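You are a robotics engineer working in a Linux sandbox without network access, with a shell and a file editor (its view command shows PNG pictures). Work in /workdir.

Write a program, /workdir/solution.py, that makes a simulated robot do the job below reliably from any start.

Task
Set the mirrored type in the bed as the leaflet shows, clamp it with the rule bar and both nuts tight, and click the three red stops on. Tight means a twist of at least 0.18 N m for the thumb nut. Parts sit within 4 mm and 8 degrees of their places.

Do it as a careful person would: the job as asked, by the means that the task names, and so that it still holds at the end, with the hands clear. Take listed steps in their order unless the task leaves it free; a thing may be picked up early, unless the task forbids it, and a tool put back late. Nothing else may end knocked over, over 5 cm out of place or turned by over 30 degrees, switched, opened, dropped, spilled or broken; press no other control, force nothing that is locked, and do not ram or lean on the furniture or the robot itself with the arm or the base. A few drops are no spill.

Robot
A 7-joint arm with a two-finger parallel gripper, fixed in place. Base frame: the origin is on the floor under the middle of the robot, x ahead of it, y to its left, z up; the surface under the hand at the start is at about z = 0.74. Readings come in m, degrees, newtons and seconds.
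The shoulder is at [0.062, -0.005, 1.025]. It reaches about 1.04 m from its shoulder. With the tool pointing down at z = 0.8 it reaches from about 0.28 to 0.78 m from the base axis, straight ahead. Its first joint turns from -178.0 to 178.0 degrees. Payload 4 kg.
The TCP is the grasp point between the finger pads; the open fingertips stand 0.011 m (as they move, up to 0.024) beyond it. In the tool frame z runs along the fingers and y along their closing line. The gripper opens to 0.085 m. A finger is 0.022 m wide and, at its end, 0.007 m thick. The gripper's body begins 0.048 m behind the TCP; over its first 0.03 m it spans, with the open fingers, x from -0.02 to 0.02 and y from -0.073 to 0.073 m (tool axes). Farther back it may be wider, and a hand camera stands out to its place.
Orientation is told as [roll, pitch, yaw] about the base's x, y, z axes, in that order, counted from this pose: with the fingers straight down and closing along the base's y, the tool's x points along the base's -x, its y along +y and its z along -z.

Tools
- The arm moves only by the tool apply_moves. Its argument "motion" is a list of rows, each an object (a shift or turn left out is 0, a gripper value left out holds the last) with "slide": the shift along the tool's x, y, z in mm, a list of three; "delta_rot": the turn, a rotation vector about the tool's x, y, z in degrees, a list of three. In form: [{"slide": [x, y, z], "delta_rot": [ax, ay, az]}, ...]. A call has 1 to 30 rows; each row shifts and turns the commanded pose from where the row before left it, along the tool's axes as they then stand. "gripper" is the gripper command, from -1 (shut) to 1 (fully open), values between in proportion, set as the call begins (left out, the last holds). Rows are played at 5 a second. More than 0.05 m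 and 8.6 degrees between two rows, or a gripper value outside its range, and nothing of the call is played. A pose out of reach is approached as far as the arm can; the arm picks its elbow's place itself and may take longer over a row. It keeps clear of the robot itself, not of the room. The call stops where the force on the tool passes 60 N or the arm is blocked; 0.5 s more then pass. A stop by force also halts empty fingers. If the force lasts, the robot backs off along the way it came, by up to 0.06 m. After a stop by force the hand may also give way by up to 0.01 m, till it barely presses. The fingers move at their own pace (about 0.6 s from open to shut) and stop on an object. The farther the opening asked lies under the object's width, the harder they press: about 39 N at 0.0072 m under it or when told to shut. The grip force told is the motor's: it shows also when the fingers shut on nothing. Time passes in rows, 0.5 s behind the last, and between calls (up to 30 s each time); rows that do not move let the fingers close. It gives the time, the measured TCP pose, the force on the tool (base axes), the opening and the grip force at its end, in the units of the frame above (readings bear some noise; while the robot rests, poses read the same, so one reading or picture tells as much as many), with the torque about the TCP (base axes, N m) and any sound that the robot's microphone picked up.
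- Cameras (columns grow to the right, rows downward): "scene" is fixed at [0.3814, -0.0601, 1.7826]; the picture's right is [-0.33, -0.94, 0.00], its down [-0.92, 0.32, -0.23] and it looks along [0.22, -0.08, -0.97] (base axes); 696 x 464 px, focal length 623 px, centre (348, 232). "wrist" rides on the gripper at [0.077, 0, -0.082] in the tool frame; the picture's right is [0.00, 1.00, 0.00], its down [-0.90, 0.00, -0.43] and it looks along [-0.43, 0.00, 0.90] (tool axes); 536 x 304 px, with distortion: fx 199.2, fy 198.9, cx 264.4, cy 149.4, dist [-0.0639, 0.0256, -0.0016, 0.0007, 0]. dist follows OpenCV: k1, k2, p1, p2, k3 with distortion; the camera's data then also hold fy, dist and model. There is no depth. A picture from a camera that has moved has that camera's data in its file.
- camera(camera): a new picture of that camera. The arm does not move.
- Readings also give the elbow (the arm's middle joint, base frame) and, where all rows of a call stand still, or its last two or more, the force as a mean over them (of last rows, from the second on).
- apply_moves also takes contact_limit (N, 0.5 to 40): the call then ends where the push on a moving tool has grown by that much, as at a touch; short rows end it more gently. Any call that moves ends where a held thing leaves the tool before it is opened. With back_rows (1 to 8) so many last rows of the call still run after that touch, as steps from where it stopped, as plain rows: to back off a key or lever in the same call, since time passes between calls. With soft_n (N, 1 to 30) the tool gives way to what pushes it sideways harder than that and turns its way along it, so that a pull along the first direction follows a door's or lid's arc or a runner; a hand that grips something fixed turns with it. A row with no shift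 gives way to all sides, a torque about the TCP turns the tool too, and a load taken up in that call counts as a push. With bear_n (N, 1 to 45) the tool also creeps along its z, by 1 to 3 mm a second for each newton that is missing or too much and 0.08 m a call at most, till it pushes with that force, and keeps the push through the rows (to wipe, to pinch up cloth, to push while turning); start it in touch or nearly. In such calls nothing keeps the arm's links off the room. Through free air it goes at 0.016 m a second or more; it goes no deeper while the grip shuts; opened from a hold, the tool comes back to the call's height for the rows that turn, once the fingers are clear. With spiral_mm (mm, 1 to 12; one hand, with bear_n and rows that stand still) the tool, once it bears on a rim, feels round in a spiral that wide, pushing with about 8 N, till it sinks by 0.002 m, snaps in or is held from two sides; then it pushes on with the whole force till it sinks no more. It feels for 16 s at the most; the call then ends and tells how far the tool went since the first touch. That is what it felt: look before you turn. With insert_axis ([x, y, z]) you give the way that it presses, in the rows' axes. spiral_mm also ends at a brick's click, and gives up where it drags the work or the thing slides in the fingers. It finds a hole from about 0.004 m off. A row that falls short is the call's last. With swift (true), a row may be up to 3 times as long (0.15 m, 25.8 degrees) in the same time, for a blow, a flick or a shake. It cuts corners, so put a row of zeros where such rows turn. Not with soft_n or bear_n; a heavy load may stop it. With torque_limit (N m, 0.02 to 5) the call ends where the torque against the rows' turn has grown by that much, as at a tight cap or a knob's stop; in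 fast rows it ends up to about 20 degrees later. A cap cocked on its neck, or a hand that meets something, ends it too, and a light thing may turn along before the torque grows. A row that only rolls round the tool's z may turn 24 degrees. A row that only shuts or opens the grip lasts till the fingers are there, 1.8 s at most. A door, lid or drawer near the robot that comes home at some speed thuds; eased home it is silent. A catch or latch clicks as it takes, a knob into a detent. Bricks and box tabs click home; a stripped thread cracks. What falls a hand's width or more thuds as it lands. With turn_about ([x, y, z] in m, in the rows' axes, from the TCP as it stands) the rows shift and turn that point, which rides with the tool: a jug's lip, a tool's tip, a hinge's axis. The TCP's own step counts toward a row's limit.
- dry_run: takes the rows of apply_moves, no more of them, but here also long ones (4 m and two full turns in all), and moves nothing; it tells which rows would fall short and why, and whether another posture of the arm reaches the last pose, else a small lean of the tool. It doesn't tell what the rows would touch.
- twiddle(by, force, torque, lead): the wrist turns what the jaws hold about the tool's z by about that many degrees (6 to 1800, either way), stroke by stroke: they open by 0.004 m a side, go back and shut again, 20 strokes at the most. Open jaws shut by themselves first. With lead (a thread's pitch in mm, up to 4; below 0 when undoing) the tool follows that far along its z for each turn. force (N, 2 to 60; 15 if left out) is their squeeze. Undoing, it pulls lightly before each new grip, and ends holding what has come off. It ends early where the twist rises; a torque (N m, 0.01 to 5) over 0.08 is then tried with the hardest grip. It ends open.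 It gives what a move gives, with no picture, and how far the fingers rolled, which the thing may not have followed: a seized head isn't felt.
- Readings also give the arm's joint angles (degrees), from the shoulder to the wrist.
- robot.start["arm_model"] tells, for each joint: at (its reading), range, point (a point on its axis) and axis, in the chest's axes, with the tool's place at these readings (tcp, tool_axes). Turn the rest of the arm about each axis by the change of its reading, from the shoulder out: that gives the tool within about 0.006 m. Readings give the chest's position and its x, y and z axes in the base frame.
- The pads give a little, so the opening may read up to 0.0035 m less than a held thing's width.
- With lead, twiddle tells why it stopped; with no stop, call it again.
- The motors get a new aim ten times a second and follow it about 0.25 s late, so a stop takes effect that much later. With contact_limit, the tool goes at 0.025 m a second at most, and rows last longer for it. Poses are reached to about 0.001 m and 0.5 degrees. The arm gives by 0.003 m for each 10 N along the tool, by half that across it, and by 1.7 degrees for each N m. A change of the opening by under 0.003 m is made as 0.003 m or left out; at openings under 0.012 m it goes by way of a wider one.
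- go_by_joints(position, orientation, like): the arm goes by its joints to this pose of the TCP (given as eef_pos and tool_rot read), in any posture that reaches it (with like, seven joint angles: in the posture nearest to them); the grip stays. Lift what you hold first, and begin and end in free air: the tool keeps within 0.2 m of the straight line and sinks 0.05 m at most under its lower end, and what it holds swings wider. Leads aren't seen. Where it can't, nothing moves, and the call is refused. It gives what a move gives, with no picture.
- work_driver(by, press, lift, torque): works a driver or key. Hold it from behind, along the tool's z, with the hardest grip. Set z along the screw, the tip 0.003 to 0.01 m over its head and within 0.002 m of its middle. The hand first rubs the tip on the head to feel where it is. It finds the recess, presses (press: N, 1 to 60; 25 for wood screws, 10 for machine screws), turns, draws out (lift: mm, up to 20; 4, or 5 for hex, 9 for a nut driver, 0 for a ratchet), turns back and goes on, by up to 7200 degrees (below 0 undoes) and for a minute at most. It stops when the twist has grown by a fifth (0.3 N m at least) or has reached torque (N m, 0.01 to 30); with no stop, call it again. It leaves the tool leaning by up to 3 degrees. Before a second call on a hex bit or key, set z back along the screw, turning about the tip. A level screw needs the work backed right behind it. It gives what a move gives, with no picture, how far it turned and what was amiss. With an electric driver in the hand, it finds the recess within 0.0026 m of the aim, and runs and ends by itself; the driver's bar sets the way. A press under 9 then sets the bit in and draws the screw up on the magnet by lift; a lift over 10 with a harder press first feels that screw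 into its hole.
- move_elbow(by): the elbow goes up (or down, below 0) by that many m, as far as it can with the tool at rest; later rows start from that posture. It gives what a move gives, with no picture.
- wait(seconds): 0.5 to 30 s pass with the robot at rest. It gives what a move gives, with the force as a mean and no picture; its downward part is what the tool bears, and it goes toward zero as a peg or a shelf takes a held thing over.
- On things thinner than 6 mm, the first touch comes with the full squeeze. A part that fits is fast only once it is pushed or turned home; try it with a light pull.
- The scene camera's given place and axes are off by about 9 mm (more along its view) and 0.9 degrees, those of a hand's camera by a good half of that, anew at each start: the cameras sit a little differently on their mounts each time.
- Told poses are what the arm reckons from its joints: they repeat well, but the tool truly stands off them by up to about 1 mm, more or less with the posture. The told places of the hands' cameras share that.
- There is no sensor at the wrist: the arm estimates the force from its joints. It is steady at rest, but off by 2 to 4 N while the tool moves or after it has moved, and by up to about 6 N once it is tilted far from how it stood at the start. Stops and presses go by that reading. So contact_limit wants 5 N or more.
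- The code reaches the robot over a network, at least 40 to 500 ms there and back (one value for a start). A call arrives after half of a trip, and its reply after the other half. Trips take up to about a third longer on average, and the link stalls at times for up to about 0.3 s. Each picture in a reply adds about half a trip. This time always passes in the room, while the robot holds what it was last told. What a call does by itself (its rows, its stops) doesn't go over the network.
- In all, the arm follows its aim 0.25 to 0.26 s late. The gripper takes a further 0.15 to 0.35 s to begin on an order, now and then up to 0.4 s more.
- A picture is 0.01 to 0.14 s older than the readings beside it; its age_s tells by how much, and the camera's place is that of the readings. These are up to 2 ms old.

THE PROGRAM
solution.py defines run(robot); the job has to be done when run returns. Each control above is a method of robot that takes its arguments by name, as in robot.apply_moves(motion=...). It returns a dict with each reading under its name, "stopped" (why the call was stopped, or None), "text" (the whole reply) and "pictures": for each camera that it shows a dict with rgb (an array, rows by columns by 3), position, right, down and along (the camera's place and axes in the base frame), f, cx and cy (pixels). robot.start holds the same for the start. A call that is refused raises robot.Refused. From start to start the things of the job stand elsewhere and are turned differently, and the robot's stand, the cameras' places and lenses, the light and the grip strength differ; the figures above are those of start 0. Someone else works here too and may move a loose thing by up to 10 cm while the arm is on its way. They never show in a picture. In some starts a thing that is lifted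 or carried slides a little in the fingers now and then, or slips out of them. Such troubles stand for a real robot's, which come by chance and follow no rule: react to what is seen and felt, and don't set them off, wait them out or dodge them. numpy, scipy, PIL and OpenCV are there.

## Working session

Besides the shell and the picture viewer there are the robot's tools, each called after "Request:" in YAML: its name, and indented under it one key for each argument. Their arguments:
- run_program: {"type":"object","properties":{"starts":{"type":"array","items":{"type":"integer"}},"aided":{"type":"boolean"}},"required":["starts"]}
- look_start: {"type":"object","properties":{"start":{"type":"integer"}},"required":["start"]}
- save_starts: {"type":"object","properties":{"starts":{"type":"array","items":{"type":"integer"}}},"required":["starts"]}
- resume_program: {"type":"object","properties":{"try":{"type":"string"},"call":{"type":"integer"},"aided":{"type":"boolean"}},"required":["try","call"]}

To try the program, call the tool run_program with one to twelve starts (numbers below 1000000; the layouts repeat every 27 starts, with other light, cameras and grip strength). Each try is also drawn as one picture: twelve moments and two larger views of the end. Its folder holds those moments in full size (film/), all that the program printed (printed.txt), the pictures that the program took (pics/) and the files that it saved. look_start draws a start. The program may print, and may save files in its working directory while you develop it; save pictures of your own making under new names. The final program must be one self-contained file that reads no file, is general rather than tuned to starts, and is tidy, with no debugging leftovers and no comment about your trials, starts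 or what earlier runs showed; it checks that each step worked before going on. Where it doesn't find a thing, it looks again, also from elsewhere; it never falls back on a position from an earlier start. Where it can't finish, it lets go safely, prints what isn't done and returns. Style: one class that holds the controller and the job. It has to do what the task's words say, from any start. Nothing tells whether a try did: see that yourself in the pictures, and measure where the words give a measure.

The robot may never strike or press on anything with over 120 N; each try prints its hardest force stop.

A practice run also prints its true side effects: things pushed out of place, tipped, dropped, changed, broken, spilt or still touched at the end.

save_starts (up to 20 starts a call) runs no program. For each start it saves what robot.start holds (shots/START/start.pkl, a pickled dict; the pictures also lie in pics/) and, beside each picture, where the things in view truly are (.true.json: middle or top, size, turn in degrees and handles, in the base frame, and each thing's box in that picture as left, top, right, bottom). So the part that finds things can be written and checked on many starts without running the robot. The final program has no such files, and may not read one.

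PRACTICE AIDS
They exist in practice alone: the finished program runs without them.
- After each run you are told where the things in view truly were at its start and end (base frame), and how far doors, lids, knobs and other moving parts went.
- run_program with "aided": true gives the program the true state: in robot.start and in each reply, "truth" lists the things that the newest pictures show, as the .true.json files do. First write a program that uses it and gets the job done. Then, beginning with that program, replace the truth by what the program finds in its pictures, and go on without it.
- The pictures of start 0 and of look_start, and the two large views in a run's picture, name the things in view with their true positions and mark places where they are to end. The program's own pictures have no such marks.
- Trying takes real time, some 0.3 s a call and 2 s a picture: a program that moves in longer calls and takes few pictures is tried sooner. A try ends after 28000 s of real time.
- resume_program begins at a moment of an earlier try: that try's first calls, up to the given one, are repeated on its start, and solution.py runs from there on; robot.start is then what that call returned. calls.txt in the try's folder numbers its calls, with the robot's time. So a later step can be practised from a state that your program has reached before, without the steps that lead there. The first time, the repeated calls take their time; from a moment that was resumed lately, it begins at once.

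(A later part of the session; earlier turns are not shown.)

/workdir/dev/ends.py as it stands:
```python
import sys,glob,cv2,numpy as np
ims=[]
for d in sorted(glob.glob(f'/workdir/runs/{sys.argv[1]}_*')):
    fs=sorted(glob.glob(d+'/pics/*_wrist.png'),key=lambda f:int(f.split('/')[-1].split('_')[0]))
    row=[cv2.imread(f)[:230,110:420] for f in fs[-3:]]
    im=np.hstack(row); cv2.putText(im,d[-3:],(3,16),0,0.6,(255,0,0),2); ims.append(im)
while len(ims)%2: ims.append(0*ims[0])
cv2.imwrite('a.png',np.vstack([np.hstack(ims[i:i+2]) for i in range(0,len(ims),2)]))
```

Request:
run_program:
  starts: [314,315,316,317,318,319,320,321,322,323,324,325]

```text
start 314: the program ran to its end; ended at 1477 s after 712 calls; force stops 0; side effects: none; picture: runs/048_start314/film.png
truly, at the start (base frame, m): type bed middle [0.459, 0.124, 0.764], turned -39.0 degrees; letter n block middle [0.745, 0.371, 0.756], turned -9.0 degrees; letter i block middle [0.555, 0.468, 0.752], turned 106.0 degrees; letter g block middle [0.673, -0.189, 0.761], turned 159.0 degrees; letter h block middle [0.647, 0.223, 0.761], turned -171.0 degrees; letter t block middle [0.61, 0.357, 0.761], turned -37.0 degrees; star block middle [0.762, 0.283, 0.752], turned 70.0 degrees; letter o block middle [0.677, 0.349, 0.761], turned -2.0 degrees; letter w block middle [0.714, 0.458, 0.757], turned 173.0 degrees; letter l block middle [0.644, 0.274, 0.761], turned 97.0 degrees; moon block middle [0.529, 0.313, 0.761], turned 104.0 degrees; brass rule bar middle [0.719, 0.06, 0.766], turned -80.0 degrees; thumb nut middle [0.581, -0.072, 0.754], turned 152.0 degrees; thumb nut middle [0.586, -0.211, 0.745], turned 26.0 degrees; lay stop middle [0.563, -0.128, 0.756], turned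 -156.0 degrees; lay stop middle [0.502, -0.17, 0.756], turned -101.0 degrees
truly, at the end (base frame, m): type bed middle [0.46, 0.125, 0.764], turned -40.0 degrees; letter n block middle [0.516, 0.125, 0.768], turned 140.0 degrees; letter i block middle [0.501, 0.137, 0.768], turned 140.0 degrees; letter g block middle [0.487, 0.149, 0.768], turned -40.0 degrees; letter h block middle [0.468, 0.164, 0.768], turned 140.0 degrees; letter t block middle [0.449, 0.18, 0.769], turned -40.0 degrees; star block middle [0.474, 0.067, 0.768], turned -40.0 degrees; letter o block middle [0.458, 0.08, 0.768], turned -40.0 degrees; letter w block middle [0.434, 0.1, 0.768], turned -40.0 degrees; letter l block middle [0.414, 0.117, 0.768], turned -40.0 degrees; moon block middle [0.401, 0.127, 0.768], turned -40.0 degrees; brass rule bar middle [0.46, 0.125, 0.771], turned 140.0 degrees; thumb nut middle [0.389, 0.183, 0.773], turned 97.0 degrees; thumb nut middle [0.531, 0.066, 0.773], turned 68.0 degrees; lay stop middle [0.442, 0.046, 0.772], turned 25.0 degrees; lay stop middle [0.435, 0.217, 0.772], turned -178.0 degrees
The type is set and clamped, and the stops are on.

start 315: the program ran to its end; ended at 1567 s after 742 calls; force stops 0; side effects: none; picture: runs/048_start315/film.png
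truly, at the start (base frame, m): type bed middle [0.541, 0.115, 0.764], turned 84.0 degrees; letter n block middle [0.545, 0.392, 0.761], turned -29.0 degrees; letter i block middle [0.509, 0.467, 0.752], turned 84.0 degrees; letter g block middle [0.578, -0.165, 0.761], turned 135.0 degrees; letter t block middle [0.473, 0.369, 0.761], turned -80.0 degrees; star block middle [0.711, 0.324, 0.761], turned -110.0 degrees; letter o block middle [0.527, 0.32, 0.761], turned 67.0 degrees; letter w block middle [0.678, 0.405, 0.761], turned -90.0 degrees; letter l block middle [0.592, 0.473, 0.752], turned 161.0 degrees; moon block middle [0.618, 0.396, 0.761], turned 63.0 degrees; brass rule bar middle [0.701, 0.125, 0.766], turned -90.0 degrees; thumb nut middle [0.587, -0.036, 0.754], turned -176.0 degrees; thumb nut middle [0.461, -0.088, 0.754], turned 89.0 degrees; lay stop middle [0.42, -0.051, 0.747], turned -11.0 degrees; lay stop middle [0.644, -0.045, 0.756], turned 71.0 degrees; lay stop middle [0.677, -0.205, 0.747], turned 7.0 degrees
truly, at the end (base frame, m): type bed middle [0.542, 0.116, 0.764], turned 84.0 degrees; letter n block middle [0.511, 0.163, 0.768], turned -97.0 degrees; letter i block middle [0.509, 0.144, 0.768], turned -97.0 degrees; letter g block middle [0.507, 0.125, 0.768], turned 83.0 degrees; letter h block middle [0.504, 0.101, 0.768], turned 83.0 degrees; letter t block middle [0.501, 0.077, 0.768], turned 84.0 degrees; star block middle [0.583, 0.16, 0.768], turned 84.0 degrees; letter o block middle [0.58, 0.139, 0.768], turned -96.0 degrees; letter w block middle [0.577, 0.108, 0.768], turned 83.0 degrees; letter l block middle [0.574, 0.082, 0.768], turned 84.0 degrees; moon block middle [0.573, 0.065, 0.769], turned 83.0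 degrees; brass rule bar middle [0.541, 0.116, 0.771], turned -97.0 degrees; thumb nut middle [0.532, 0.025, 0.773], turned -60.0 degrees; thumb nut middle [0.552, 0.207, 0.773], turned -90.0 degrees; lay stop middle [0.609, 0.072, 0.772], turned -31.0 degrees; lay stop middle [0.479, 0.045, 0.772], turned 5.0 degrees
The type is set and clamped, and the stops are on.

start 316: the program ran to its end; ended at 1958 s after 895 calls; force stops 0; side effects: none; picture: runs/048_start316/film.png
truly, at the start (base frame, m): type bed middle [0.553, 0.075, 0.764], turned -90.0 degrees; letter n block middle [0.643, 0.422, 0.752], turned 94.0 degrees; letter i block middle [0.558, 0.424, 0.752], turned 60.0 degrees; letter g block middle [0.695, -0.266, 0.752], turned -81.0 degrees; letter h block middle [0.708, 0.308, 0.761], turned 81.0 degrees; letter t block middle [0.534, 0.245, 0.761], turned -45.0 degrees; star block middle [0.752, 0.237, 0.748], turned -32.0 degrees; letter o block middle [0.533, 0.374, 0.761], turned 101.0 degrees; letter w block middle [0.65, 0.287, 0.761], turned 8.0 degrees; letter l block middle [0.592, 0.284, 0.761], turned 41.0 degrees; moon block middle [0.447, 0.336, 0.758], turned -99.0 degrees; brass rule bar middle [0.756, 0.079, 0.749], turned -92.0 degrees; thumb nut middle [0.66, -0.193, 0.754], turned -41.0 degrees; thumb nut middle [0.642, -0.137, 0.754], turned 115.0 degrees; lay stop middle [0.52, -0.273, 0.747], turned 82.0 degrees; lay stop middle [0.629, -0.267, 0.747], turned 175.0 degrees
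truly, at the end (base frame, m): type bed middle [0.554, 0.075, 0.764], turned -90.0 degrees; letter n block middle [0.589, 0.031, 0.768], turned -90.0 degrees; letter i block middle [0.589, 0.051, 0.768], turned 90.0 degrees; letter g block middle [0.59, 0.069, 0.768], turned -90.0 degrees; letter h block middle [0.59, 0.094, 0.769], turned -90.0 degrees; letter t block middle [0.59, 0.117, 0.769], turned -90.0 degrees; star block middle [0.518, 0.027, 0.768], turned -90.0 degrees; letter o block middle [0.518, 0.048, 0.768], turned 90.0 degrees; letter w block middle [0.518, 0.079, 0.768], turned -90.0 degrees; letter l block middle [0.518, 0.105, 0.769], turned -90.0 degrees; moon block middle [0.518, 0.122, 0.769], turned -90.0 degrees; brass rule bar middle [0.554, 0.074, 0.771], turned 90.0 degrees; thumb nut middle [0.554, 0.167, 0.773], turned -147.0 degrees; thumb nut middle [0.553, -0.017, 0.773], turned -71.0 degrees; lay stop middle [0.482, 0.111, 0.772], turned -3.0 degrees; lay stop middle [0.481, 0.039, 0.772], turned -111.0 degrees
The type is set and clamped, and the stops are on.

start 317: the program ran to its end; ended at 1510 s after 719 calls; force stops 0; side effects: none; picture: runs/048_start317/film.png
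truly, at the start (base frame, m): type bed middle [0.553, 0.025, 0.764], turned -90.0 degrees; letter n block middle [0.668, 0.361, 0.757], turned 12.0 degrees; letter i block middle [0.46, 0.214, 0.761], turned -158.0 degrees; letter g block middle [0.464, -0.188, 0.761], turned 80.0 degrees; letter h block middle [0.665, 0.213, 0.761], turned 31.0 degrees; letter t block middle [0.493, 0.351, 0.759], turned 149.0 degrees; star block middle [0.774, 0.139, 0.752], turned 110.0 degrees; letter o block middle [0.604, 0.271, 0.761], turned -139.0 degrees; letter w block middle [0.678, 0.305, 0.761], turned -90.0 degrees; letter l block middle [0.577, 0.373, 0.752], turned -146.0 degrees; moon block middle [0.52, 0.219, 0.761], turned -115.0 degrees; brass rule bar middle [0.765, -0.094, 0.749], turned -100.0 degrees; thumb nut middle [0.637, -0.318, 0.745], turned 82.0 degrees; thumb nut middle [0.545, -0.315, 0.745], turned 43.0 degrees; lay stop middle [0.676, -0.322, 0.747], turned 12.0 degrees; lay stop middle [0.667, -0.15, 0.756], turned 174.0 degrees
truly, at the end (base frame, m): type bed middle [0.554, 0.024, 0.764], turned -90.0 degrees; letter n block middle [0.589, -0.019, 0.768], turned 90.0 degrees; letter i block middle [0.589, 0.001, 0.768], turned -90.0 degrees; letter g block middle [0.59, 0.019, 0.768], turned -90.0 degrees; letter h block middle [0.589, 0.044, 0.769], turned 90.0 degrees; letter t block middle [0.59, 0.067, 0.769], turned -90.0 degrees; star block middle [0.517, -0.024, 0.768], turned -90.0 degrees; letter o block middle [0.518, -0.002, 0.768], turned -90.0 degrees; letter w block middle [0.518, 0.028, 0.769], turned -90.0 degrees; letter l block middle [0.518, 0.055, 0.769], turned -90.0 degrees; moon block middle [0.518, 0.072,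 0.769], turned -90.0 degrees; brass rule bar middle [0.554, 0.025, 0.771], turned -90.0 degrees; thumb nut middle [0.554, -0.068, 0.773], turned -42.0 degrees; thumb nut middle [0.554, 0.116, 0.773], turned 74.0 degrees; lay stop middle [0.609, 0.102, 0.772], turned -110.0 degrees; lay stop middle [0.482, 0.061, 0.772], turned -21.0 degrees
The type is set and clamped, and the stops are on.

start 318: the program ran to its end; ended at 1728 s after 819 calls; force stops 0; side effects: none; picture: runs/048_start318/film.png
truly, at the start (base frame, m): type bed middle [0.603, -0.125, 0.764], turned -90.0 degrees; letter n block middle [0.727, 0.096, 0.761], turned 76.0 degrees; letter i block middle [0.53, 0.112, 0.761], turned 93.0 degrees; letter g block middle [0.566, -0.474, 0.752], turned 64.0 degrees; letter h block middle [0.792, 0.202, 0.752], turned 5.0 degrees; letter t block middle [0.552, 0.221, 0.752], turned -49.0 degrees; star block middle [0.824, 0.025, 0.752], turned -115.0 degrees; letter o block middle [0.599, 0.04, 0.761], turned 154.0 degrees; letter w block middle [0.7, 0.159, 0.761], turned 145.0 degrees; letter l block middle [0.62, 0.175, 0.761], turned -6.0 degrees; moon block middle [0.492, 0.026, 0.747], turned 6.0 degrees; brass rule bar middle [0.768, -0.164, 0.766], turned -92.0 degrees; thumb nut middle [0.681, -0.28, 0.754], turned -71.0 degrees; thumb nut middle [0.689, -0.45, 0.752], turned 70.0 degrees; lay stop middle [0.616, -0.462, 0.747], turned -34.0 degrees; lay stop middle [0.638, -0.271, 0.756], turned -124.0 degrees
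truly, at the end (base frame, m): type bed middle [0.604, -0.125, 0.764], turned -90.0 degrees; letter n block middle [0.641, -0.169, 0.768], turned 90.0 degrees; letter i block middle [0.64, -0.149, 0.768], turned 90.0 degrees; letter g block middle [0.64, -0.13, 0.768], turned -90.0 degrees; letter h block middle [0.641, -0.106, 0.768], turned -90.0 degrees; letter t block middle [0.641, -0.082, 0.769], turned -90.0 degrees; star block middle [0.569, -0.173, 0.768], turned -90.0 degrees; letter o block middle [0.569, -0.152, 0.768], turned -90.0 degrees; letter w block middle [0.569, -0.121, 0.768], turned -90.0 degrees; letter l block middle [0.569, -0.095, 0.768], turned -90.0 degrees; moon block middle [0.569, -0.078, 0.769], turned -90.0 degrees; brass rule bar middle [0.605, -0.125, 0.771], turned 90.0 degrees; thumb nut middle [0.605, -0.033, 0.773], turned 167.0 degrees; thumb nut middle [0.604, -0.217, 0.773], turned 31.0 degrees; lay stop middle [0.66, -0.047, 0.772], turned 111.0 degrees; lay stop middle [0.533, -0.089, 0.772], turned -124.0 degrees
The type is set and clamped, and the stops are on.

start 319: the program ran to its end; ended at 1646 s after 839 calls; force stops 0; side effects: none; picture: runs/048_start319/film.png
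truly, at the start (base frame, m): type bed middle [0.553, 0.225, 0.764], turned -90.0 degrees; letter n block middle [0.574, 0.564, 0.757], turned 124.0 degrees; letter i block middle [0.452, 0.44, 0.759], turned 91.0 degrees; letter g block middle [0.614, 0.074, 0.761], turned 101.0 degrees; letter h block middle [0.65, 0.417, 0.761], turned -143.0 degrees; letter t block middle [0.431, 0.381, 0.751], turned -9.0 degrees; star block middle [0.786, 0.445, 0.752], turned 57.0 degrees; letter o block middle [0.502, 0.498, 0.761], turned -151.0 degrees; letter w block middle [0.713, 0.517, 0.761], turned 129.0 degrees; letter l block middle [0.495, 0.574, 0.749], turned -36.0 degrees; moon block middle [0.59, 0.449, 0.761], turned -48.0 degrees; brass rule bar middle [0.701, 0.225, 0.766], turned -90.0 degrees; thumb nut middle [0.556, -0.01, 0.754], turned -94.0 degrees; thumb nut middle [0.537, -0.085, 0.754], turned 157.0 degrees; lay stop middle [0.668, -0.019, 0.756], turned -119.0 degrees; lay stop middle [0.488, -0.065, 0.756], turned 133.0 degrees
truly, at the end (base frame, m): type bed middle [0.554, 0.224, 0.764], turned -90.0 degrees; letter n block middle [0.59, 0.181, 0.768], turned 90.0 degrees; letter i block middle [0.589, 0.2, 0.768], turned 90.0 degrees; letter g block middle [0.59, 0.219, 0.768], turned -90.0 degrees; letter h block middle [0.59, 0.243, 0.769], turned 90.0 degrees; letter t block middle [0.59, 0.267, 0.769], turned -90.0 degrees; star block middle [0.518, 0.176, 0.768], turned -90.0 degrees; letter o block middle [0.518, 0.198, 0.768], turned 90.0 degrees; letter w block middle [0.518, 0.228, 0.769], turned -90.0 degrees; letter l block middle [0.519, 0.255, 0.769], turned -90.0 degrees; moon block middle [0.518, 0.271, 0.769], turned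 -91.0 degrees; brass rule bar middle [0.555, 0.225, 0.771], turned 90.0 degrees; thumb nut middle [0.553, 0.132, 0.773], turned 139.0 degrees; thumb nut middle [0.554, 0.316, 0.773], turned -45.0 degrees; lay stop middle [0.482, 0.261, 0.772], turned -157.0 degrees; lay stop middle [0.609, 0.302, 0.772], turned -115.0 degrees
The type is set and clamped, and the stops are on.

start 320: the program ran to its end; ended at 1584 s after 789 calls; force stops 0; side effects: none; picture: runs/048_start320/film.png
truly, at the start (base frame, m): type bed middle [0.57, -0.028, 0.764], turned -86.0 degrees; letter n block middle [0.679, 0.255, 0.761], turned 161.0 degrees; letter i block middle [0.717, 0.326, 0.761], turned -11.0 degrees; letter g block middle [0.561, -0.231, 0.761], turned 16.0 degrees; letter h block middle [0.551, 0.219, 0.759], turned -94.0 degrees; letter t block middle [0.676, 0.182, 0.761], turned -147.0 degrees; star block middle [0.897, 0.008, 0.752], turned 0.0 degrees; letter o block middle [0.666, 0.36, 0.757], turned -110.0 degrees; letter w block middle [0.717, 0.064, 0.761], turned 89.0 degrees; letter l block middle [0.598, 0.175, 0.761], turned 106.0 degrees; moon block middle [0.808, 0.247, 0.761], turned -36.0 degrees; brass rule bar middle [0.807, 0.037, 0.766], turned 110.0 degrees; thumb nut middle [0.756, -0.186, 0.754], turned -85.0 degrees; thumb nut middle [0.651, -0.186, 0.754], turned -6.0 degrees; lay stop middle [0.694, 0.012, 0.756], turned 164.0 degrees; lay stop middle [0.669, -0.229, 0.756], turned -141.0 degrees
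truly, at the end (base frame, m): type bed middle [0.571, -0.029, 0.764], turned -86.0 degrees; letter n block middle [0.61, -0.069, 0.768], turned 94.0 degrees; letter i block middle [0.608, -0.05, 0.768], turned -86.0 degrees; letter g block middle [0.607, -0.031, 0.768], turned -86.0 degrees; letter h block middle [0.605, -0.007, 0.769], turned -86.0 degrees; letter t block middle [0.603, 0.017, 0.769], turned -86.0 degrees; star block middle [0.538, -0.079, 0.768], turned -86.0 degrees; letter o block middle [0.537, -0.058, 0.768], turned 94.0 degrees; letter w block middle [0.535, -0.027, 0.768], turned -86.0 degrees; letter l block middle [0.533, -0.001, 0.769], turned -86.0 degrees; moon block middle [0.532, 0.016, 0.769], turned -86.0 degrees; brass rule bar middle [0.571, -0.029, 0.771], turned 94.0 degrees; thumb nut middle [0.577, -0.12, 0.773], turned 58.0 degrees; thumb nut middle [0.564, 0.063, 0.773], turned 169.0 degrees; lay stop middle [0.501, -0.07, 0.772], turned -170.0 degrees; lay stop middle [0.496, 0.002, 0.772], turned -57.0 degrees
The type is set and clamped, and the stops are on.

start 321: the program ran to its end; ended at 1739 s after 736 calls; force stops 0; side effects: none; picture: runs/048_start321/film.png
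truly, at the start (base frame, m): type bed middle [0.553, -0.075, 0.764], turned -90.0 degrees; letter n block middle [0.596, 0.145, 0.761], turned -90.0 degrees; letter i block middle [0.5, 0.159, 0.761], turned 138.0 degrees; letter g block middle [0.638, -0.274, 0.761], turned -25.0 degrees; letter h block middle [0.675, 0.191, 0.761], turned 147.0 degrees; letter t block middle [0.668, 0.077, 0.761], turned -130.0 degrees; star block middle [0.744, 0.123, 0.757], turned 99.0 degrees; letter o block middle [0.513, 0.09, 0.761], turned -90.0 degrees; letter w block middle [0.557, 0.259, 0.758], turned -24.0 degrees; letter l block middle [0.491, 0.222, 0.761], turned 89.0 degrees; moon block middle [0.691, 0.267, 0.751], turned -55.0 degrees; brass rule bar middle [0.712, -0.217, 0.762], turned -79.0 degrees; thumb nut middle [0.452, -0.329, 0.751], turned 49.0 degrees; thumb nut middle [0.581, -0.384, 0.754], turned 36.0 degrees; lay stop middle [0.651, -0.364, 0.756], turned 101.0 degrees; lay stop middle [0.53, -0.312, 0.756], turned -142.0 degrees
truly, at the end (base frame, m): type bed middle [0.552, -0.075, 0.764], turned -90.0 degrees; letter n block middle [0.588, -0.119, 0.768], turned 90.0 degrees; letter i block middle [0.588, -0.099, 0.768], turned -90.0 degrees; letter g block middle [0.589, -0.081, 0.768], turned -90.0 degrees; letter h block middle [0.589, -0.056, 0.769], turned 90.0 degrees; letter t block middle [0.589, -0.033, 0.769], turned -90.0 degrees; star block middle [0.516, -0.123, 0.768], turned -90.0 degrees; letter o block middle [0.517, -0.102, 0.768], turned -90.0 degrees; letter w block middle [0.517, -0.071, 0.768], turned -90.0 degrees; letter l block middle [0.517, -0.045, 0.769], turned -90.0 degrees; moon block middle [0.517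, -0.028, 0.769], turned -90.0 degrees; brass rule bar middle [0.553, -0.075, 0.771], turned -90.0 degrees; thumb nut middle [0.552, -0.167, 0.773], turned -5.0 degrees; thumb nut middle [0.553, 0.017, 0.773], turned -164.0 degrees; lay stop middle [0.48, -0.111, 0.772], turned -22.0 degrees; lay stop middle [0.481, -0.039, 0.772], turned -68.0 degrees
The type is set and clamped, and the stops are on.

start 322: the program ran to its end; ended at 1524 s after 803 calls; force stops 0; side effects: none; picture: runs/048_start322/film.png
truly, at the start (base frame, m): type bed middle [0.484, 0.2, 0.764], turned 16.0 degrees; letter n block middle [0.504, 0.56, 0.756], turned 85.0 degrees; letter i block middle [0.59, 0.472, 0.761], turned -93.0 degrees; letter g block middle [0.605, -0.123, 0.752], turned 164.0 degrees; letter h block middle [0.678, 0.445, 0.761], turned -90.0 degrees; letter t block middle [0.568, 0.562, 0.757], turned 145.0 degrees; star block middle [0.766, 0.15, 0.752], turned 169.0 degrees; letter o block middle [0.593, 0.423, 0.761], turned 47.0 degrees; letter w block middle [0.738, 0.565, 0.752], turned 141.0 degrees; letter l block middle [0.529, 0.449, 0.761], turned 76.0 degrees; moon block middle [0.471, 0.412, 0.761], turned -124.0 degrees; brass rule bar middle [0.675, 0.148, 0.764], turned 98.0 degrees; thumb nut middle [0.546, -0.086, 0.754], turned -120.0 degrees; thumb nut middle [0.642, -0.055, 0.754], turned -141.0 degrees; lay stop middle [0.467, -0.065, 0.756], turned 137.0 degrees; lay stop middle [0.46, -0.003, 0.756], turned 86.0 degrees
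truly, at the end (base frame, m): type bed middle [0.485, 0.201, 0.764], turned 15.0 degrees; letter n block middle [0.517, 0.247, 0.768], turned 15.0 degrees; letter i block middle [0.498, 0.242, 0.768], turned -165.0 degrees; letter g block middle [0.48, 0.237, 0.768], turned 15.0 degrees; letter h block middle [0.456, 0.231, 0.769], turned 16.0 degrees; letter t block middle [0.434, 0.224, 0.769], turned 15.0 degrees; star block middle [0.541, 0.179, 0.768], turned 15.0 degrees; letter o block middle [0.52, 0.174, 0.768], turned 15.0 degrees; letter w block middle [0.49, 0.165, 0.768], turned 15.0 degrees; letter l block middle [0.465, 0.158, 0.769], turned 15.0 degrees; moon block middle [0.449, 0.154, 0.769], turned 16.0 degrees; brass rule bar middle [0.484, 0.201, 0.771], turned 15.0 degrees; thumb nut middle [0.573, 0.225, 0.773], turned 95.0 degrees; thumb nut middle [0.396, 0.176, 0.773], turned -84.0 degrees; lay stop middle [0.395, 0.233, 0.772], turned 41.0 degrees; lay stop middle [0.539, 0.141, 0.772], turned -65.0 degrees
The type is set and clamped, and the stops are on.

start 323: the program ran to its end; ended at 1637 s after 792 calls; force stops 0; side effects: none; picture: runs/048_start323/film.png
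truly, at the start (base frame, m): type bed middle [0.603, 0.075, 0.764], turned -90.0 degrees; letter n block middle [0.612, 0.421, 0.752], turned -99.0 degrees; letter i block middle [0.536, 0.358, 0.761], turned 37.0 degrees; letter g block middle [0.62, -0.082, 0.761], turned -44.0 degrees; letter h block middle [0.728, 0.295, 0.761], turned -90.0 degrees; letter t block middle [0.79, 0.411, 0.757], turned 161.0 degrees; star block middle [0.728, 0.178, 0.761], turned -2.0 degrees; letter o block middle [0.668, 0.286, 0.761], turned 25.0 degrees; letter w block middle [0.728, 0.355, 0.761], turned -90.0 degrees; letter l block middle [0.656, 0.224, 0.761], turned 128.0 degrees; moon block middle [0.683, 0.421, 0.752], turned -104.0 degrees; brass rule bar middle [0.8, 0.076, 0.749], turned -90.0 degrees; thumb nut middle [0.698, -0.1, 0.754], turned -97.0 degrees; thumb nut middle [0.661, -0.207, 0.754], turned 118.0 degrees; lay stop middle [0.725, -0.258, 0.747], turned -22.0 degrees; lay stop middle [0.712, -0.226, 0.756], turned -117.0 degrees
truly, at the end (base frame, m): type bed middle [0.604, 0.075, 0.764], turned -90.0 degrees; letter n block middle [0.639, 0.032, 0.768], turned 90.0 degrees; letter i block middle [0.639, 0.051, 0.768], turned 90.0 degrees; letter g block middle [0.64, 0.07, 0.768], turned -90.0 degrees; letter h block middle [0.64, 0.094, 0.769], turned 90.0 degrees; letter t block middle [0.64, 0.118, 0.769], turned -90.0 degrees; star block middle [0.568, 0.027, 0.768], turned -90.0 degrees; letter o block middle [0.568, 0.048, 0.768], turned -90.0 degrees; letter w block middle [0.568, 0.079, 0.768], turned -90.0 degrees; letter l block middle [0.568, 0.105, 0.769], turned -90.0 degrees; moon block middle [0.568, 0.122, 0.769], turned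 -90.0 degrees; brass rule bar middle [0.605, 0.075, 0.771], turned -90.0 degrees; thumb nut middle [0.604, -0.017, 0.773], turned -60.0 degrees; thumb nut middle [0.604, 0.167, 0.773], turned -76.0 degrees; lay stop middle [0.532, 0.111, 0.772], turned -24.0 degrees; lay stop middle [0.532, 0.039, 0.772], turned -23.0 degrees
The type is set and clamped, and the stops are on.

start 324: the program ran to its end; ended at 1736 s after 727 calls; force stops 0; side effects: none; picture: runs/048_start324/film.png
truly, at the start (base frame, m): type bed middle [0.553, -0.075, 0.764], turned -90.0 degrees; letter n block middle [0.658, 0.128, 0.761], turned -95.0 degrees; letter i block middle [0.513, 0.2, 0.761], turned -90.0 degrees; letter g block middle [0.673, -0.429, 0.752], turned 68.0 degrees; letter h block middle [0.548, 0.259, 0.757], turned -144.0 degrees; letter t block middle [0.565, 0.13, 0.761], turned -166.0 degrees; star block middle [0.796, 0.094, 0.752], turned 166.0 degrees; letter o block middle [0.447, 0.149, 0.758], turned 55.0 degrees; letter w block middle [0.714, 0.27, 0.752], turned -69.0 degrees; letter l block middle [0.736, 0.192, 0.758], turned 87.0 degrees; moon block middle [0.612, 0.22, 0.761], turned 80.0 degrees; brass rule bar middle [0.7, -0.051, 0.766], turned 88.0 degrees; thumb nut middle [0.51, -0.415, 0.745], turned 35.0 degrees; thumb nut middle [0.629, -0.424, 0.745], turned -3.0 degrees; lay stop middle [0.635, -0.294, 0.756], turned 135.0 degrees; lay stop middle [0.489, -0.278, 0.756], turned 88.0 degrees
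truly, at the end (base frame, m): type bed middle [0.554, -0.076, 0.764], turned -90.0 degrees; letter n block middle [0.59, -0.119, 0.768], turned -90.0 degrees; letter i block middle [0.59, -0.099, 0.768], turned 90.0 degrees; letter g block middle [0.59, -0.081, 0.768], turned -90.0 degrees; letter h block middle [0.59, -0.056, 0.768], turned 90.0 degrees; letter t block middle [0.59, -0.033, 0.769], turned -90.0 degrees; star block middle [0.517, -0.124, 0.768], turned -90.0 degrees; letter o block middle [0.518, -0.102, 0.768], turned 90.0 degrees; letter w block middle [0.518, -0.072, 0.768], turned -90.0 degrees; letter l block middle [0.518, -0.045, 0.769], turned -90.0 degrees; moon block middle [0.518, -0.028, 0.769], turned -90.0 degrees; brass rule bar middle [0.554, -0.076, 0.771], turned 90.0 degrees; thumb nut middle [0.553, -0.168, 0.773], turned -115.0 degrees; thumb nut middle [0.554, 0.016, 0.773], turned -52.0 degrees; lay stop middle [0.481, -0.111, 0.772], turned -57.0 degrees; lay stop middle [0.609, 0.002, 0.772], turned -165.0 degrees
The type is set and clamped, and the stops are on.

start 325: the program ran to its end; ended at 1554 s after 738 calls; force stops 0; side effects: none; picture: runs/048_start325/film.png
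truly, at the start (base frame, m): type bed middle [0.553, 0.125, 0.764], turned -90.0 degrees; letter n block middle [0.594, 0.38, 0.761], turned 141.0 degrees; letter i block middle [0.646, 0.289, 0.761], turned 95.0 degrees; letter g block middle [0.689, -0.149, 0.761], turned -136.0 degrees; letter h block middle [0.487, 0.294, 0.761], turned -90.0 degrees; letter t block middle [0.594, 0.464, 0.756], turned -9.0 degrees; star block middle [0.734, 0.322, 0.759], turned -93.0 degrees; letter o block middle [0.598, 0.285, 0.761], turned 2.0 degrees; letter w block middle [0.703, 0.378, 0.761], turned -136.0 degrees; letter l block middle [0.53, 0.469, 0.752], turned 155.0 degrees; moon block middle [0.477, 0.344, 0.761], turned 7.0 degrees; brass rule bar middle [0.739, 0.109, 0.758], turned -94.0 degrees; thumb nut middle [0.555, -0.105, 0.754], turned -82.0 degrees; thumb nut middle [0.464, -0.048, 0.754], turned 163.0 degrees; lay stop middle [0.501, -0.071, 0.756], turned -151.0 degrees; lay stop middle [0.55, -0.028, 0.756], turned 57.0 degrees
truly, at the end (base frame, m): type bed middle [0.554, 0.125, 0.764], turned -90.0 degrees; letter n block middle [0.589, 0.082, 0.768], turned -90.0 degrees; letter i block middle [0.59, 0.101, 0.768], turned -90.0 degrees; letter g block middle [0.59, 0.12, 0.768], turned -90.0 degrees; letter h block middle [0.589, 0.144, 0.769], turned -90.0 degrees; letter t block middle [0.589, 0.168, 0.769], turned -90.0 degrees; star block middle [0.518, 0.077, 0.768], turned -90.0 degrees; letter o block middle [0.518, 0.099, 0.768], turned 90.0 degrees; letter w block middle [0.518, 0.129, 0.768], turned -90.0 degrees; letter l block middle [0.518, 0.156, 0.769], turned -90.0 degrees; moon block middle [0.518, 0.173, 0.769],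 turned -90.0 degrees; brass rule bar middle [0.554, 0.125, 0.771], turned 90.0 degrees; thumb nut middle [0.554, 0.217, 0.773], turned -36.0 degrees; thumb nut middle [0.553, 0.033, 0.773], turned -132.0 degrees; lay stop middle [0.481, 0.089, 0.772], turned 13.0 degrees; lay stop middle [0.482, 0.161, 0.772], turned -34.0 degrees
The type is set and clamped, and the stops are on.
```

```bash
cd /workdir/dev; python ends.py 048; sed -n 1,420p ../solution.py
```

```text
"""Sets mirrored type in its bed, clamps it with the rule bar and two nuts, and clicks three stops on.

Things are found by fitting their edges to pictures of the hand camera, which is first calibrated
on the bed. Lengths are in mm, angles in degrees, and poses are 4 x 4 matrices in the base frame.
"""
import itertools
import re
from types import SimpleNamespace as Record

import cv2
import numpy as np
from numpy.lib.stride_tricks import sliding_window_view
from scipy.ndimage import gaussian_filter1d
from scipy.optimize import linprog
from scipy.spatial.transform import Rotation

X, Y, Z = np.eye(3)


# ------------------------------------------------------------------------------------------ poses

def frame(rotation=np.eye(3), place=(0, 0, 0)):
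    rotation, place = np.asarray(rotation, float), np.asarray(place, float)
    pose = np.zeros(np.broadcast_shapes(rotation.shape[:-2], place.shape[:-1]) + (4, 4))
    pose[..., :3, :3], pose[..., :3, 3], pose[..., 3, 3] = rotation, place, 1
    return pose


def shift(x=0.0, y=0.0, z=0.0):
    return frame(place=np.stack(np.broadcast_arrays(x, y, z), -1))


def turn(axis, angle):
    vector = np.radians(np.asarray(angle, float))[..., None] * axis
    return frame(Rotation.from_rotvec(vector.reshape(-1, 3)).as_matrix().reshape(vector.shape + (3,)))


def inverse(pose):
    back = np.swapaxes(pose[..., :3, :3], -1, -2)
    return frame(back, -(back @ pose[..., :3, 3:])[..., 0])


def carried(pose, points):
    return points @ np.swapaxes(pose[..., :3, :3], -1, -2) + pose[..., None, :3, 3]


def step_of(pose):
    """The pose as a shift and a rotation vector."""
    return np.r_[pose[:3, 3], Rotation.from_matrix(pose[:3, :3]).as_rotvec(degrees=True)]


def pose_of(step):
    return frame(Rotation.from_rotvec(step[3:], degrees=True).as_matrix(), step[:3])


def between(start, end, share):
    """Goes the given share of the way along a straight line, turning evenly."""
    return start @ pose_of(step_of(inverse(start) @ end) * share)


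def lean(direction):
    return np.degrees(np.arccos(np.clip(direction[..., 2], -1, 1)))


def bearing(direction):
    return np.degrees(np.arctan2(direction[..., 1], direction[..., 0]))


def wrapped(angle):
    return (angle + 180) % 360 - 180


def grid(*axes):
    return [values.ravel() for values in np.meshgrid(*axes, indexing="ij")]


DOWN = turn(Y, 180)


# ----------------------------------------------------------------------------------------- shapes
# A shape has edges, to be seen, and boxes, to be kept clear of. An edge is a table row: a point,
# its direction, the normals of its two faces, the rule that says when it shows, whether it is
# brighter (1) or darker (-1) outside, and whether it is a mark that tells the thing or its way round.

AT, ALONG, FACE, WALL, RULE, SIGN, MARK = slice(0, 3), slice(3, 6), slice(6, 9), slice(9, 12), 12, 13, 14
EITHER, BOTH, OUTLINE, BRINK = range(4)


def arc(a, b, first, last, count, x=0.0):
    angle = np.radians(np.linspace(first, last, count))
    return np.c_[x + a * np.cos(angle), b * np.sin(angle)]


def circle(radius, count=36):
    return arc(radius, radius, 0, 360, count + 1)[:-1]


def oblong(length, width, corner=0.0):
    middles = np.array([[1, 1], [-1, 1], [-1, -1], [1, -1]]) * [length / 2 - corner, width / 2 - corner]
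    return np.vstack([middle + arc(corner, corner, 90 * k, 90 * k + 90, 7 if corner else 1)
                      for k, middle in enumerate(middles)])


def mirrored(half):
    return np.vstack([half, np.array(half)[::-1] * [-1, 1]])


def rim(outline, z, rule, spacing, sign=0, face=1, wall=1, mark=0):
    """Edges round a level outline that runs anticlockwise."""
    outline = np.asarray(outline, float)
    sides = np.roll(outline, -1, 0) - outline
    lengths = np.linalg.norm(sides, axis=1)
    ends = np.cumsum(lengths)
    count = max(round(ends[-1] / spacing), 6)
    way = (np.arange(count) + 0.5) * ends[-1] / count
    side = np.searchsorted(ends, way)
    along = sides[side] / lengths[side, None]
    edges = np.zeros((count, 15))
    edges[:, AT] = np.c_[outline[side] + along * (way - ends[side] + lengths[side])[:, None], np.full(count, z)]
    edges[:, ALONG], edges[:, FACE] = np.c_[along, np.zeros(count)], face * Z
    edges[:, WALL] = wall * np.cross(edges[:, ALONG], Z)
    edges[:, RULE:] = rule, sign, mark
    return edges


def seams(outline, low, high, rule, count, mark=0):
    """Upright edges at the corners of an outline."""
    sides = np.c_[np.roll(outline, -1, 0) - outline, np.zeros(len(outline))]
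    walls = np.cross(sides / np.linalg.norm(sides, axis=1)[:, None], Z)
    heights = low + (high - low) * (np.arange(count) + 0.5) / count
    return np.array([[*corner, z, *Z, *walls[k - 1], *walls[k], rule, 0, mark]
                     for k, corner in enumerate(outline) for z in heights])


def post(radius, height, spacing, mark=0):
    """Edges of a round post that stands on something."""
    return np.vstack([rim(circle(radius), height, EITHER, spacing, mark=mark),
                      rim(circle(radius), 0, BOTH, spacing, mark=mark),
                      seams(circle(radius), 0, height, OUTLINE, round(height / spacing), mark)])


def placed(edges, x, y):
    return edges + np.r_[x, y, np.zeros(13)]


def box(length, width, low, high, x=0.0, y=0.0):
    return [[x - length / 2, y - width / 2, low], [x + length / 2, y + width / 2, high]]


def corners(boxes):
    picks = np.array(list(itertools.product((0, 1), repeat=3)))
    return boxes[:, picks, np.arange(3)].reshape(-1, 3)


def shape(kind, edges, boxes, spins=(0,), **more):
    """Spins are the turns about its own z after which the shape looks the same."""
    boxes = np.array(boxes, float)
    points = corners(boxes)
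    return Record(kind=kind, edges=np.vstack(edges), boxes=boxes, corners=points, spins=turn(Z, spins),
                  middle=(points.min(0) + points.max(0)) / 2, **more)


def pinch(width, length, low, high, axes=frame()):
    """Two opposite faces that the jaws can take: so far apart along y, so long and between these heights."""
    return Record(width=width, half=np.array([length, 0, high - low]) / 2, pose=axes @ shift(z=(low + high) / 2))


def slanted_pinch(lower, upper, slant):
    """Two long edges, given by their y and z, that the jaws can take at a slant."""
    (_, near, height), (_, far, _) = carried(turn(X, -slant), np.array([(0, *lower), (0, *upper)]))
    return pinch(far - near, 20, height - 1.5, height + 1.5, turn(X, slant) @ shift(y=(near + far) / 2))


def block_shape(width, strokes, two_way):
    foot, body = oblong(width, 42), oblong(width, 32)
    ledge, groove = rim(foot, 6, EITHER, 3), rim(body, 6, BOTH, 3)
    edges = [rim(body, 21, EITHER, 3), seams(body, 6, 21, EITHER, 5), seams(foot, 0, 6, EITHER, 2),
             rim(foot, 0, EITHER, 3, face=-1), ledge[abs(ledge[:, 1]) > 16], groove[abs(groove[:, 3]) > 0.5]]
    for stroke in strokes:
        edges += [rim(stroke, 23, BRINK, 2, sign=1, mark=1), rim(stroke, 21, BOTH, 2, sign=1, mark=1)]
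    return shape("block", edges, [box(width, 42, 0, 6), box(width, 32, 6, 21)], (0, 180) if two_way else (0,),
                 width=width,
                 pinches=[pinch(32, width, 6, 21), pinch(42, width, 0, 6), pinch(width, 32, 0, 21, turn(Z, 90)),
                          pinch(23, width, -16, 16, shift(z=11.5) @ turn(X, 90))],
                 rests=[frame(), turn(Y, 90), turn(Y, -90), turn(X, 108.4), turn(X, -108.4), turn(Y, 180)])


# Each block's width, its face as seen from above, and whether it looks the same after a half turn.
HALF_N = np.array([(-11, -13.3), (-6.2, -13.3), (6.8, 6.5), (6.8, -13.3), (11, -13.3)])
BLOCKS = {
    "N": block_shape(25.8, [np.vstack([HALF_N, -HALF_N])], True),
    "I": block_shape(12.8, [mirrored([(4.6, -13.3), (4.6, -10.9), (2.2, -10.9), (2.2, 10.9), (4.6, 10.9),
                                      (4.6, 13.3)])], True),
    "G": block_shape(24.0, [np.vstack([arc(10.1, 13.4, -180, 151, 23), arc(5.7, 8.9, 133, -155, 16),
                                       [(-0.3, -3.4), (-0.3, 0.9), (-10.1, 0.9)]])], False),
    "H": block_shape(25.0, [mirrored([(6.2, -2.2), (6.2, -13.3), (10.6, -13.3), (10.6, 13.3), (6.2, 13.3),
                                      (6.2, 2.2)])], True),
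    "T": block_shape(21.8, [mirrored([(2.3, -13.4), (2.3, 8.9), (9.2, 8.9), (9.2, 13.4)])], False),
    "star": block_shape(15.9, [np.roll(circle(1, 10), 1, 1)[::-1] * ([[2.7], [6.3]] * 5)], False),
    "O": block_shape(27.0, [arc(11.7, 13.4, 0, 345, 24), arc(7.2, 8.9, 345, 0, 24)], True),
    "W": block_shape(34.0, [np.vstack([[(0, 2.2)], mirrored([(4.2, -13.3), (8.2, -13.3), (15, 13.3), (10.9, 13.3),
                                                             (6.1, -6), (1, 13.3)])])], False),
    "L": block_shape(19.0, [[(-7.7, -13.4), (7.7, -13.4), (7.7, 13.4), (3.2, 13.4), (3.2, -9), (-7.7, -9)]], False),
    "moon": block_shape(13.9, [np.vstack([arc(10.4, 10.8, -90, 90, 13, -5), arc(4.8, 7.7, 90, -90, 9, -5)])], False),
}

# The forme as the leaflet shows it, in the bed's frame: each row is set from the +x end of its pocket.
ROWS = {36: ("N", "I", "G", "H", "T"), -36: ("star", "O", "W", "L", "moon")}
POCKET, POCKET_DEPTH = (112.0, 42.8), 4.0
STUDS, STUD_HEIGHT = ((92, 0), (-92, 0)), 18.0
PINS, PIN_HEIGHT = ((-78, 55), (-36, -72), (36, -72)), 8.5
BED_THICKNESS, BOARD_THICKNESS, BAR_SEAT, BAR_THICKNESS, NUT_HEIGHT, STOP_HEIGHT = 12.0, 9.0, 2.0, 5.0, 10.6, 20.5
THREAD, PITCH = 5.6, 1.0
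SNUG, TIGHT, FIRM = 0.2, 0.23, 0.36

BED_RIM = shape("bed", [rim(oblong(230, 170, 8), 0, EITHER, 6, sign=-1)], [box(230, 170, -BED_THICKNESS, 0)])
BED = shape(
    "bed",
    [BED_RIM.edges]
    + [rim(oblong(*POCKET) + (0, y), z, BOTH, 5, sign=sign, wall=-1)
       for y in ROWS for z, sign in ((0, 1), (-POCKET_DEPTH, -1))]
    + [placed(post(3, STUD_HEIGHT - 1, 3), *stud) for stud in STUDS]
    + [placed(post(2.9, PIN_HEIGHT, 2, mark=1), *pin) for pin in PINS],
    [box(230, 170, -BED_THICKNESS, 0)] + [box(6, 6, 0, STUD_HEIGHT, *stud) for stud in STUDS]
    + [box(6, 6, 0, PIN_HEIGHT, *pin) for pin in PINS])
BOARD = shape(
    "board", [rim(oblong(270, 640), 0, EITHER, 10, sign=1)],
    [box(270, 640, -BOARD_THICKNESS, 0)] + [box(46, 9, 0, 8, 108, y) for y in (-50, 50)])
# The board lies in the middle of the table, and walls stand at the table's right and far edges.
WALLS = shape("walls", [np.empty((0, 15))], [box(4000, 1000, -800, 2000, y=-1115), box(1000, 4000, -800, 2000, 920)])
LEAFLET = shape("leaflet", [rim(oblong(297, 420) + (148.5, 0), 0, EITHER, 10, sign=-1)], [box(303, 426, -8, 3, 148.5)])
LEAFLET_FOOT = shape("leaflet", [LEAFLET.edges[LEAFLET.edges[:, 0] < 60]], [box(60, 420, -8, 0, 30)])
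LEAFLET_LEAN = 60
BAR = shape(
    "bar",
    [rim(oblong(214, 38, 8), BAR_THICKNESS, EITHER, 4), rim(oblong(214, 38, 8), 0, BOTH, 8),
     rim(oblong(100, 5), 17, EITHER, 4, mark=1), rim(oblong(100, 5), BAR_THICKNESS, BOTH, 8),
     seams(oblong(100, 5), BAR_THICKNESS, 17, EITHER, 3)]
    + [placed(rim(circle(3.3), BAR_THICKNESS, BRINK, 1.5, wall=0, mark=1), *stud) for stud in STUDS],
    [box(214, 38, 0, BAR_THICKNESS), box(100, 5, BAR_THICKNESS, 17)], (0, 180),
    pinches=[pinch(5, 20, BAR_THICKNESS, 17), pinch(38, 20, 0, BAR_THICKNESS)]
    + [slanted_pinch((-19, 0), (2.5, 17), slant) for slant in (22, 28, 34)],
    rests=[frame(), turn(X, 20), turn(X, -20)])
BAR_SLIDES = shift(np.arange(-84, 85, 6))  # The bar's long edges fit wherever it is put along them.
NUT = shape(
    "nut",
    [rim(circle(12.5), NUT_HEIGHT, EITHER, 2), rim(circle(12.5), 0, EITHER, 2, face=-1),
     seams(circle(12.5), 0, NUT_HEIGHT, OUTLINE, 5)]
    + [rim(circle(3), z, BRINK, 1.5, sign=face, face=face, wall=0, mark=1) for z, face in ((NUT_HEIGHT, 1), (0, -1))],
    [box(25, 25, 0, NUT_HEIGHT)], range(0, 180, 15), pinches=[pinch(25, 12, 0, NUT_HEIGHT)],
    rests=[frame(), turn(Y, 90), turn(Y, -90)])
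STOP = shape(
    "stop",
    [rim(circle(6.7), STOP_HEIGHT, EITHER, 1.5), rim(circle(6.7), 0, EITHER, 1.5, face=-1),
     seams(circle(6.7), 0, STOP_HEIGHT, OUTLINE, 12)],
    [box(13.8, 13.8, 0, STOP_HEIGHT)], range(0, 180, 15),
    pinches=[pinch(13.8, 8, 0, STOP_HEIGHT), pinch(STOP_HEIGHT, 8, -4, 4, shift(z=STOP_HEIGHT / 2) @ turn(X, 90))],
    rests=[frame(), turn(Y, 90), turn(Y, -90)])


def middle_of(form, pose):
    return carried(pose, form.middle[None])[..., 0, :]


def over(thing, points):
    return (abs(carried(inverse(thing.pose), points)[..., :2]) < thing.form.boxes[0, 1, :2] + 0.5).all(-1)


def laid(form, turns, x, y, level):
    """The turned shape with its middle over a spot and its lowest point on a level."""
    poses = turns @ shift(*-form.middle)
    return shift(x, y, level - carried(poses, form.corners)[..., 2].min(-1)) @ poses


# ------------------------------------------------------------------------------------------- hand

FULL_OPENING, HOVER = 85.0, 45.0
SWEEPS = (440, 215), (550, 260)  # How far to either side the camera goes, and from how far it looks.
MOUNT = frame(Rotation.from_matrix([[0, -0.9026, -0.4305], [1, 0, 0], [0, -0.4305, 0.9026]]).as_matrix(),
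              (76.7, 0, -82.1))


def fingertip(opening):
    """How far the fingertips stand beyond the TCP; they swing on links."""
    return np.sqrt(57.5 ** 2 - (opening / 2 - 5.7) ** 2) - 33.3


def hand_boxes(opening):
    """Boxes in the tool frame: the two pads first, then the rest of the fingers, the hand and the wrist."""
    tip, half = fingertip(opening), opening / 2
    finger = [(22, 0, 7, tip - 38, tip), (16, 7, 12, tip - 38, tip - 6), (39, 0, 31, tip - 64, tip - 36)]
    boxes = [box(width, outer - inner, low, high, y=side * (half + (inner + outer) / 2))
             for width, inner, outer, low, high in finger for side in (1, -1)]
    return np.array(boxes + [box(42, 2 * max(half + 31, 66), -100, -52), box(76, 80, -145, -68),
                             box(24, 44, -140, -85, -50), box(94, 94, -350, -140), box(50, 96, -185, -135, 60),
                             box(40, 32, -125, -64, 78), box(30, 20, -130, -85, 50)])


def solids(pose, boxes):
    """Boxes as the poses of their middles and their half sizes."""
    return pose[..., None, :, :] @ frame(place=boxes.mean(1)), (boxes[:, 1] - boxes[:, 0]) / 2


def gaps(first, second):
    """The least gap between each of the first solids and all of the second, by separating axes."""
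    (a, a_half), (b, b_half) = first, second
    relative = inverse(a)[..., None, :, :] @ b
    axes, offset = relative[..., :3, :3], relative[..., :3, 3]
    size, a_half = abs(axes), a_half[:, None]
    gap = np.maximum((abs(offset) - a_half - (size * b_half[:, None]).sum(-1)).max(-1),
                     (abs((axes * offset[..., None]).sum(-2)) - b_half - (size * a_half[..., None]).sum(-2)).max(-1))
    for i, j in itertools.product(range(3), repeat=2):
        i1, i2, j1, j2 = (i + 1) % 3, (i + 2) % 3, (j + 1) % 3, (j + 2) % 3
        across = (abs(offset[..., i2] * axes[..., i1, j] - offset[..., i1] * axes[..., i2, j])
                  - a_half[..., i1] * size[..., i2, j] - a_half[..., i2] * size[..., i1, j]
                  - b_half[:, j1] * size[..., i, j2] - b_half[:, j2] * size[..., i, j1])
        sine = np.sqrt(np.maximum(1 - size[..., i, j] ** 2, 0))
        gap = np.where(sine > 0.05, np.maximum(gap, across / np.maximum(sine, 0.05)), gap)
    return gap.min(-1)


def grasps(form, straight):
    """Ways to hold a shape, all or those from straight above: tool poses in its frame, widths and costs."""
    ways = []
    if straight:
        pitch, flip, aside, depth = grid([0], (0, 180), np.arange(-9, 10), (2, 3, 4, 5))
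    else:
        pitch, flip, aside, depth = grid(np.arange(0, 360, 15), (0, 180), (-8, -4, 0, 4, 8), (-2, 1, 2.5, 4, 7, 10))
    for faces in form.pinches[:1 if straight else None]:
        tools = turn(Y, pitch) @ DOWN @ turn(Z, flip) @ shift(aside, 0, depth - fingertip(faces.width))
        spots = np.transpose(grid(np.linspace(-1, 1, 9), [0], np.linspace(-1, 1, 9))) * faces.half
        spots = carried(inverse(tools), spots)
        cover = ((abs(spots[..., 0]) < 11) & (spots[..., 2] < fingertip(faces.width))).mean(1)
        clear = gaps(solids(faces.pose @ tools, hand_boxes(faces.width + 4)), solids(frame(), form.boxes)).min(1) > 1.5
        cost = 3 * (1 - cover) + 0.04 * abs(aside) - 0.02 * depth + 6 / min(faces.half[::2]) ** 2
        good = clear & (cover > 0.3)
        ways.append(Record(poses=faces.pose @ tools[good], width=faces.width, costs=cost[good]))
    return ways


# --------------------------------------------------------------------------------------- pictures
# A view is a picture with the lens's data and the pose and opening of the hand that took it.

def pixels(view, points):
    """Where points of the camera's frame show in the picture."""
    k1, k2, p1, p2 = view.dist[:4]
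    depth = np.maximum(points[..., 2], 1e-3)
    x, y = points[..., 0] / depth, points[..., 1] / depth
    r2 = np.minimum(x * x + y * y, 4)
    radial = 1 + k1 * r2 + k2 * r2 * r2
    return np.stack([x * radial + 2 * p1 * x * y + p2 * (r2 + 2 * x * x),
                     y * radial + 2 * p2 * x * y + p1 * (r2 + 2 * y * y)], -1) * view.focal + view.centre


def sampled(image, at, how=cv2.INTER_LINEAR):
    return cv2.remap(image, np.clip(at, -1e4, 1e4).astype(np.float32), None, how, borderMode=cv2.BORDER_REPLICATE)


def inside(view, at, margin=3):
    return ((at > margin) & (at < np.array(view.rgb.shape[1::-1]) - 1 - margin)).all(-1)


def hidden(points, eye, boxes):
    """Whether boxes stand between points and an eye."""
    ray = (eye[..., None, :] - points)[..., None, :]
    ray = np.where(abs(ray) < 1e-6, 1e-6, ray)
    one, other = (boxes[:, 0] + 0.2 - points[:, None]) / ray, (boxes[:, 1] - 0.2 - points[:, None]) / ray
    return (np.maximum(np.minimum(one, other).max(-1), 0) < np.minimum(np.maximum(one, other).min(-1), 1)).any(-1)


def showing(form, eye):
    """Which edges of a shape show from an eye, or from each of several, given in the shape's frame."""
    edges = form.edges
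    face, wall = [eye @ edges[:, side].T > (edges[:, side] * edges[:, AT]).sum(1) for side in (FACE, WALL)]
    shows = np.choose(edges[:, RULE].astype(int), [face | wall, face & wall, face ^ wall, face & ~wall])
    return shows & ~hidden(edges[:, AT], eye, form.boxes) if form.kind in ("block", "bar") else shows


def nearest_edges(view, at, normal, sign, reach):
    """Looks along each normal for a step in colour; gives its offset in pixels and its contrast."""
    offsets = np.arange(-reach - 2, reach + 2.01, 0.5)
    line = at[:, None] + offsets[:, None] * normal[:, None]
    across = normal[:, None, ::-1] * (1, -1)
    profile = sum(sampled(view.rgb, line + k * across, cv2.INTER_CUBIC) for k in (-1, 0, 1)) / 3
    slope = 2 * gaussian_filter1d(profile, 1.2, axis=1, order=1)
    size = np.sqrt((slope ** 2).mean(2))
    strength = np.where(slope[..., :2].sum(2) * sign[:, None] < 0, 0, size / (profile.mean(2) + 40))
    peak = (size > np.roll(size, 1, 1)) & (size >= np.roll(size, -1, 1)) & (abs(offsets) <= reach)
    best = 1 + (peak * np.sqrt(strength) * np.exp(-0.5 * (offsets / reach) ** 2))[:, 1:-1].argmax(1)
    rows = np.arange(len(at))
    before, top, after = (size[rows, best + k] for k in (-1, 0, 1))
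    fine = 0.25 * (before - after) / np.minimum(before - 2 * top + after, -1e-6)
    return offsets[best] + np.clip(fine, -0.5, 0.5), (peak * strength)[rows, best]


def edge_maps(patch, known):
    """How well a patch has an edge across each of 16 directions: first of any sign, then brighter ahead."""
    smooth = cv2.GaussianBlur(patch, (0, 0), 0.8)
    rows, columns = (cv2.Sobel(smooth, cv2.CV_32F, *order) / 8 for order in ((0, 1), (1, 0)))
    strongest = (rows ** 2 + columns ** 2).argmax(2)[..., None]
    row, column = (np.take_along_axis(slope, strongest, 2)[..., 0] for slope in (rows, columns))
    contrast = np.hypot(row, column) / (smooth.mean(2) + 40)
    weight = known * contrast ** 2 / (contrast ** 2 + 0.04 ** 2)
    cosine = np.cos(np.arctan2(column, row) - np.arange(16, dtype=np.float32)[:, None, None] * np.float32(np.pi / 8))
    maps = np.concatenate([cosine ** 4 - 0.375, 1.2 * (np.maximum(cosine, 0) ** 4 - 0.19 - 0.2 * (cosine < 0))])
    return np.array([cv2.GaussianBlur(layer * weight, (0, 0), 1.2)[::2, ::2] for layer in maps])


class Typesetter:
    """The controller and the job. A step that can't be done raises RuntimeError."""

    def __init__(self, robot):
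        self.robot = robot
        model = robot.start["arm_model"]
        joints = 1000 * np.array(model["point"])
        self.shoulder = 1000 * np.array(robot.start["chest position"]) + (*joints[0, :2], joints[1, 2])
        self.links = np.linalg.norm(np.diff([*joints[1::2], 1000 * np.array(model["tcp"])], axis=0), axis=1)
        self.limits = np.array(model["range"])
        self.mount = MOUNT
        self.table = 740.0
```

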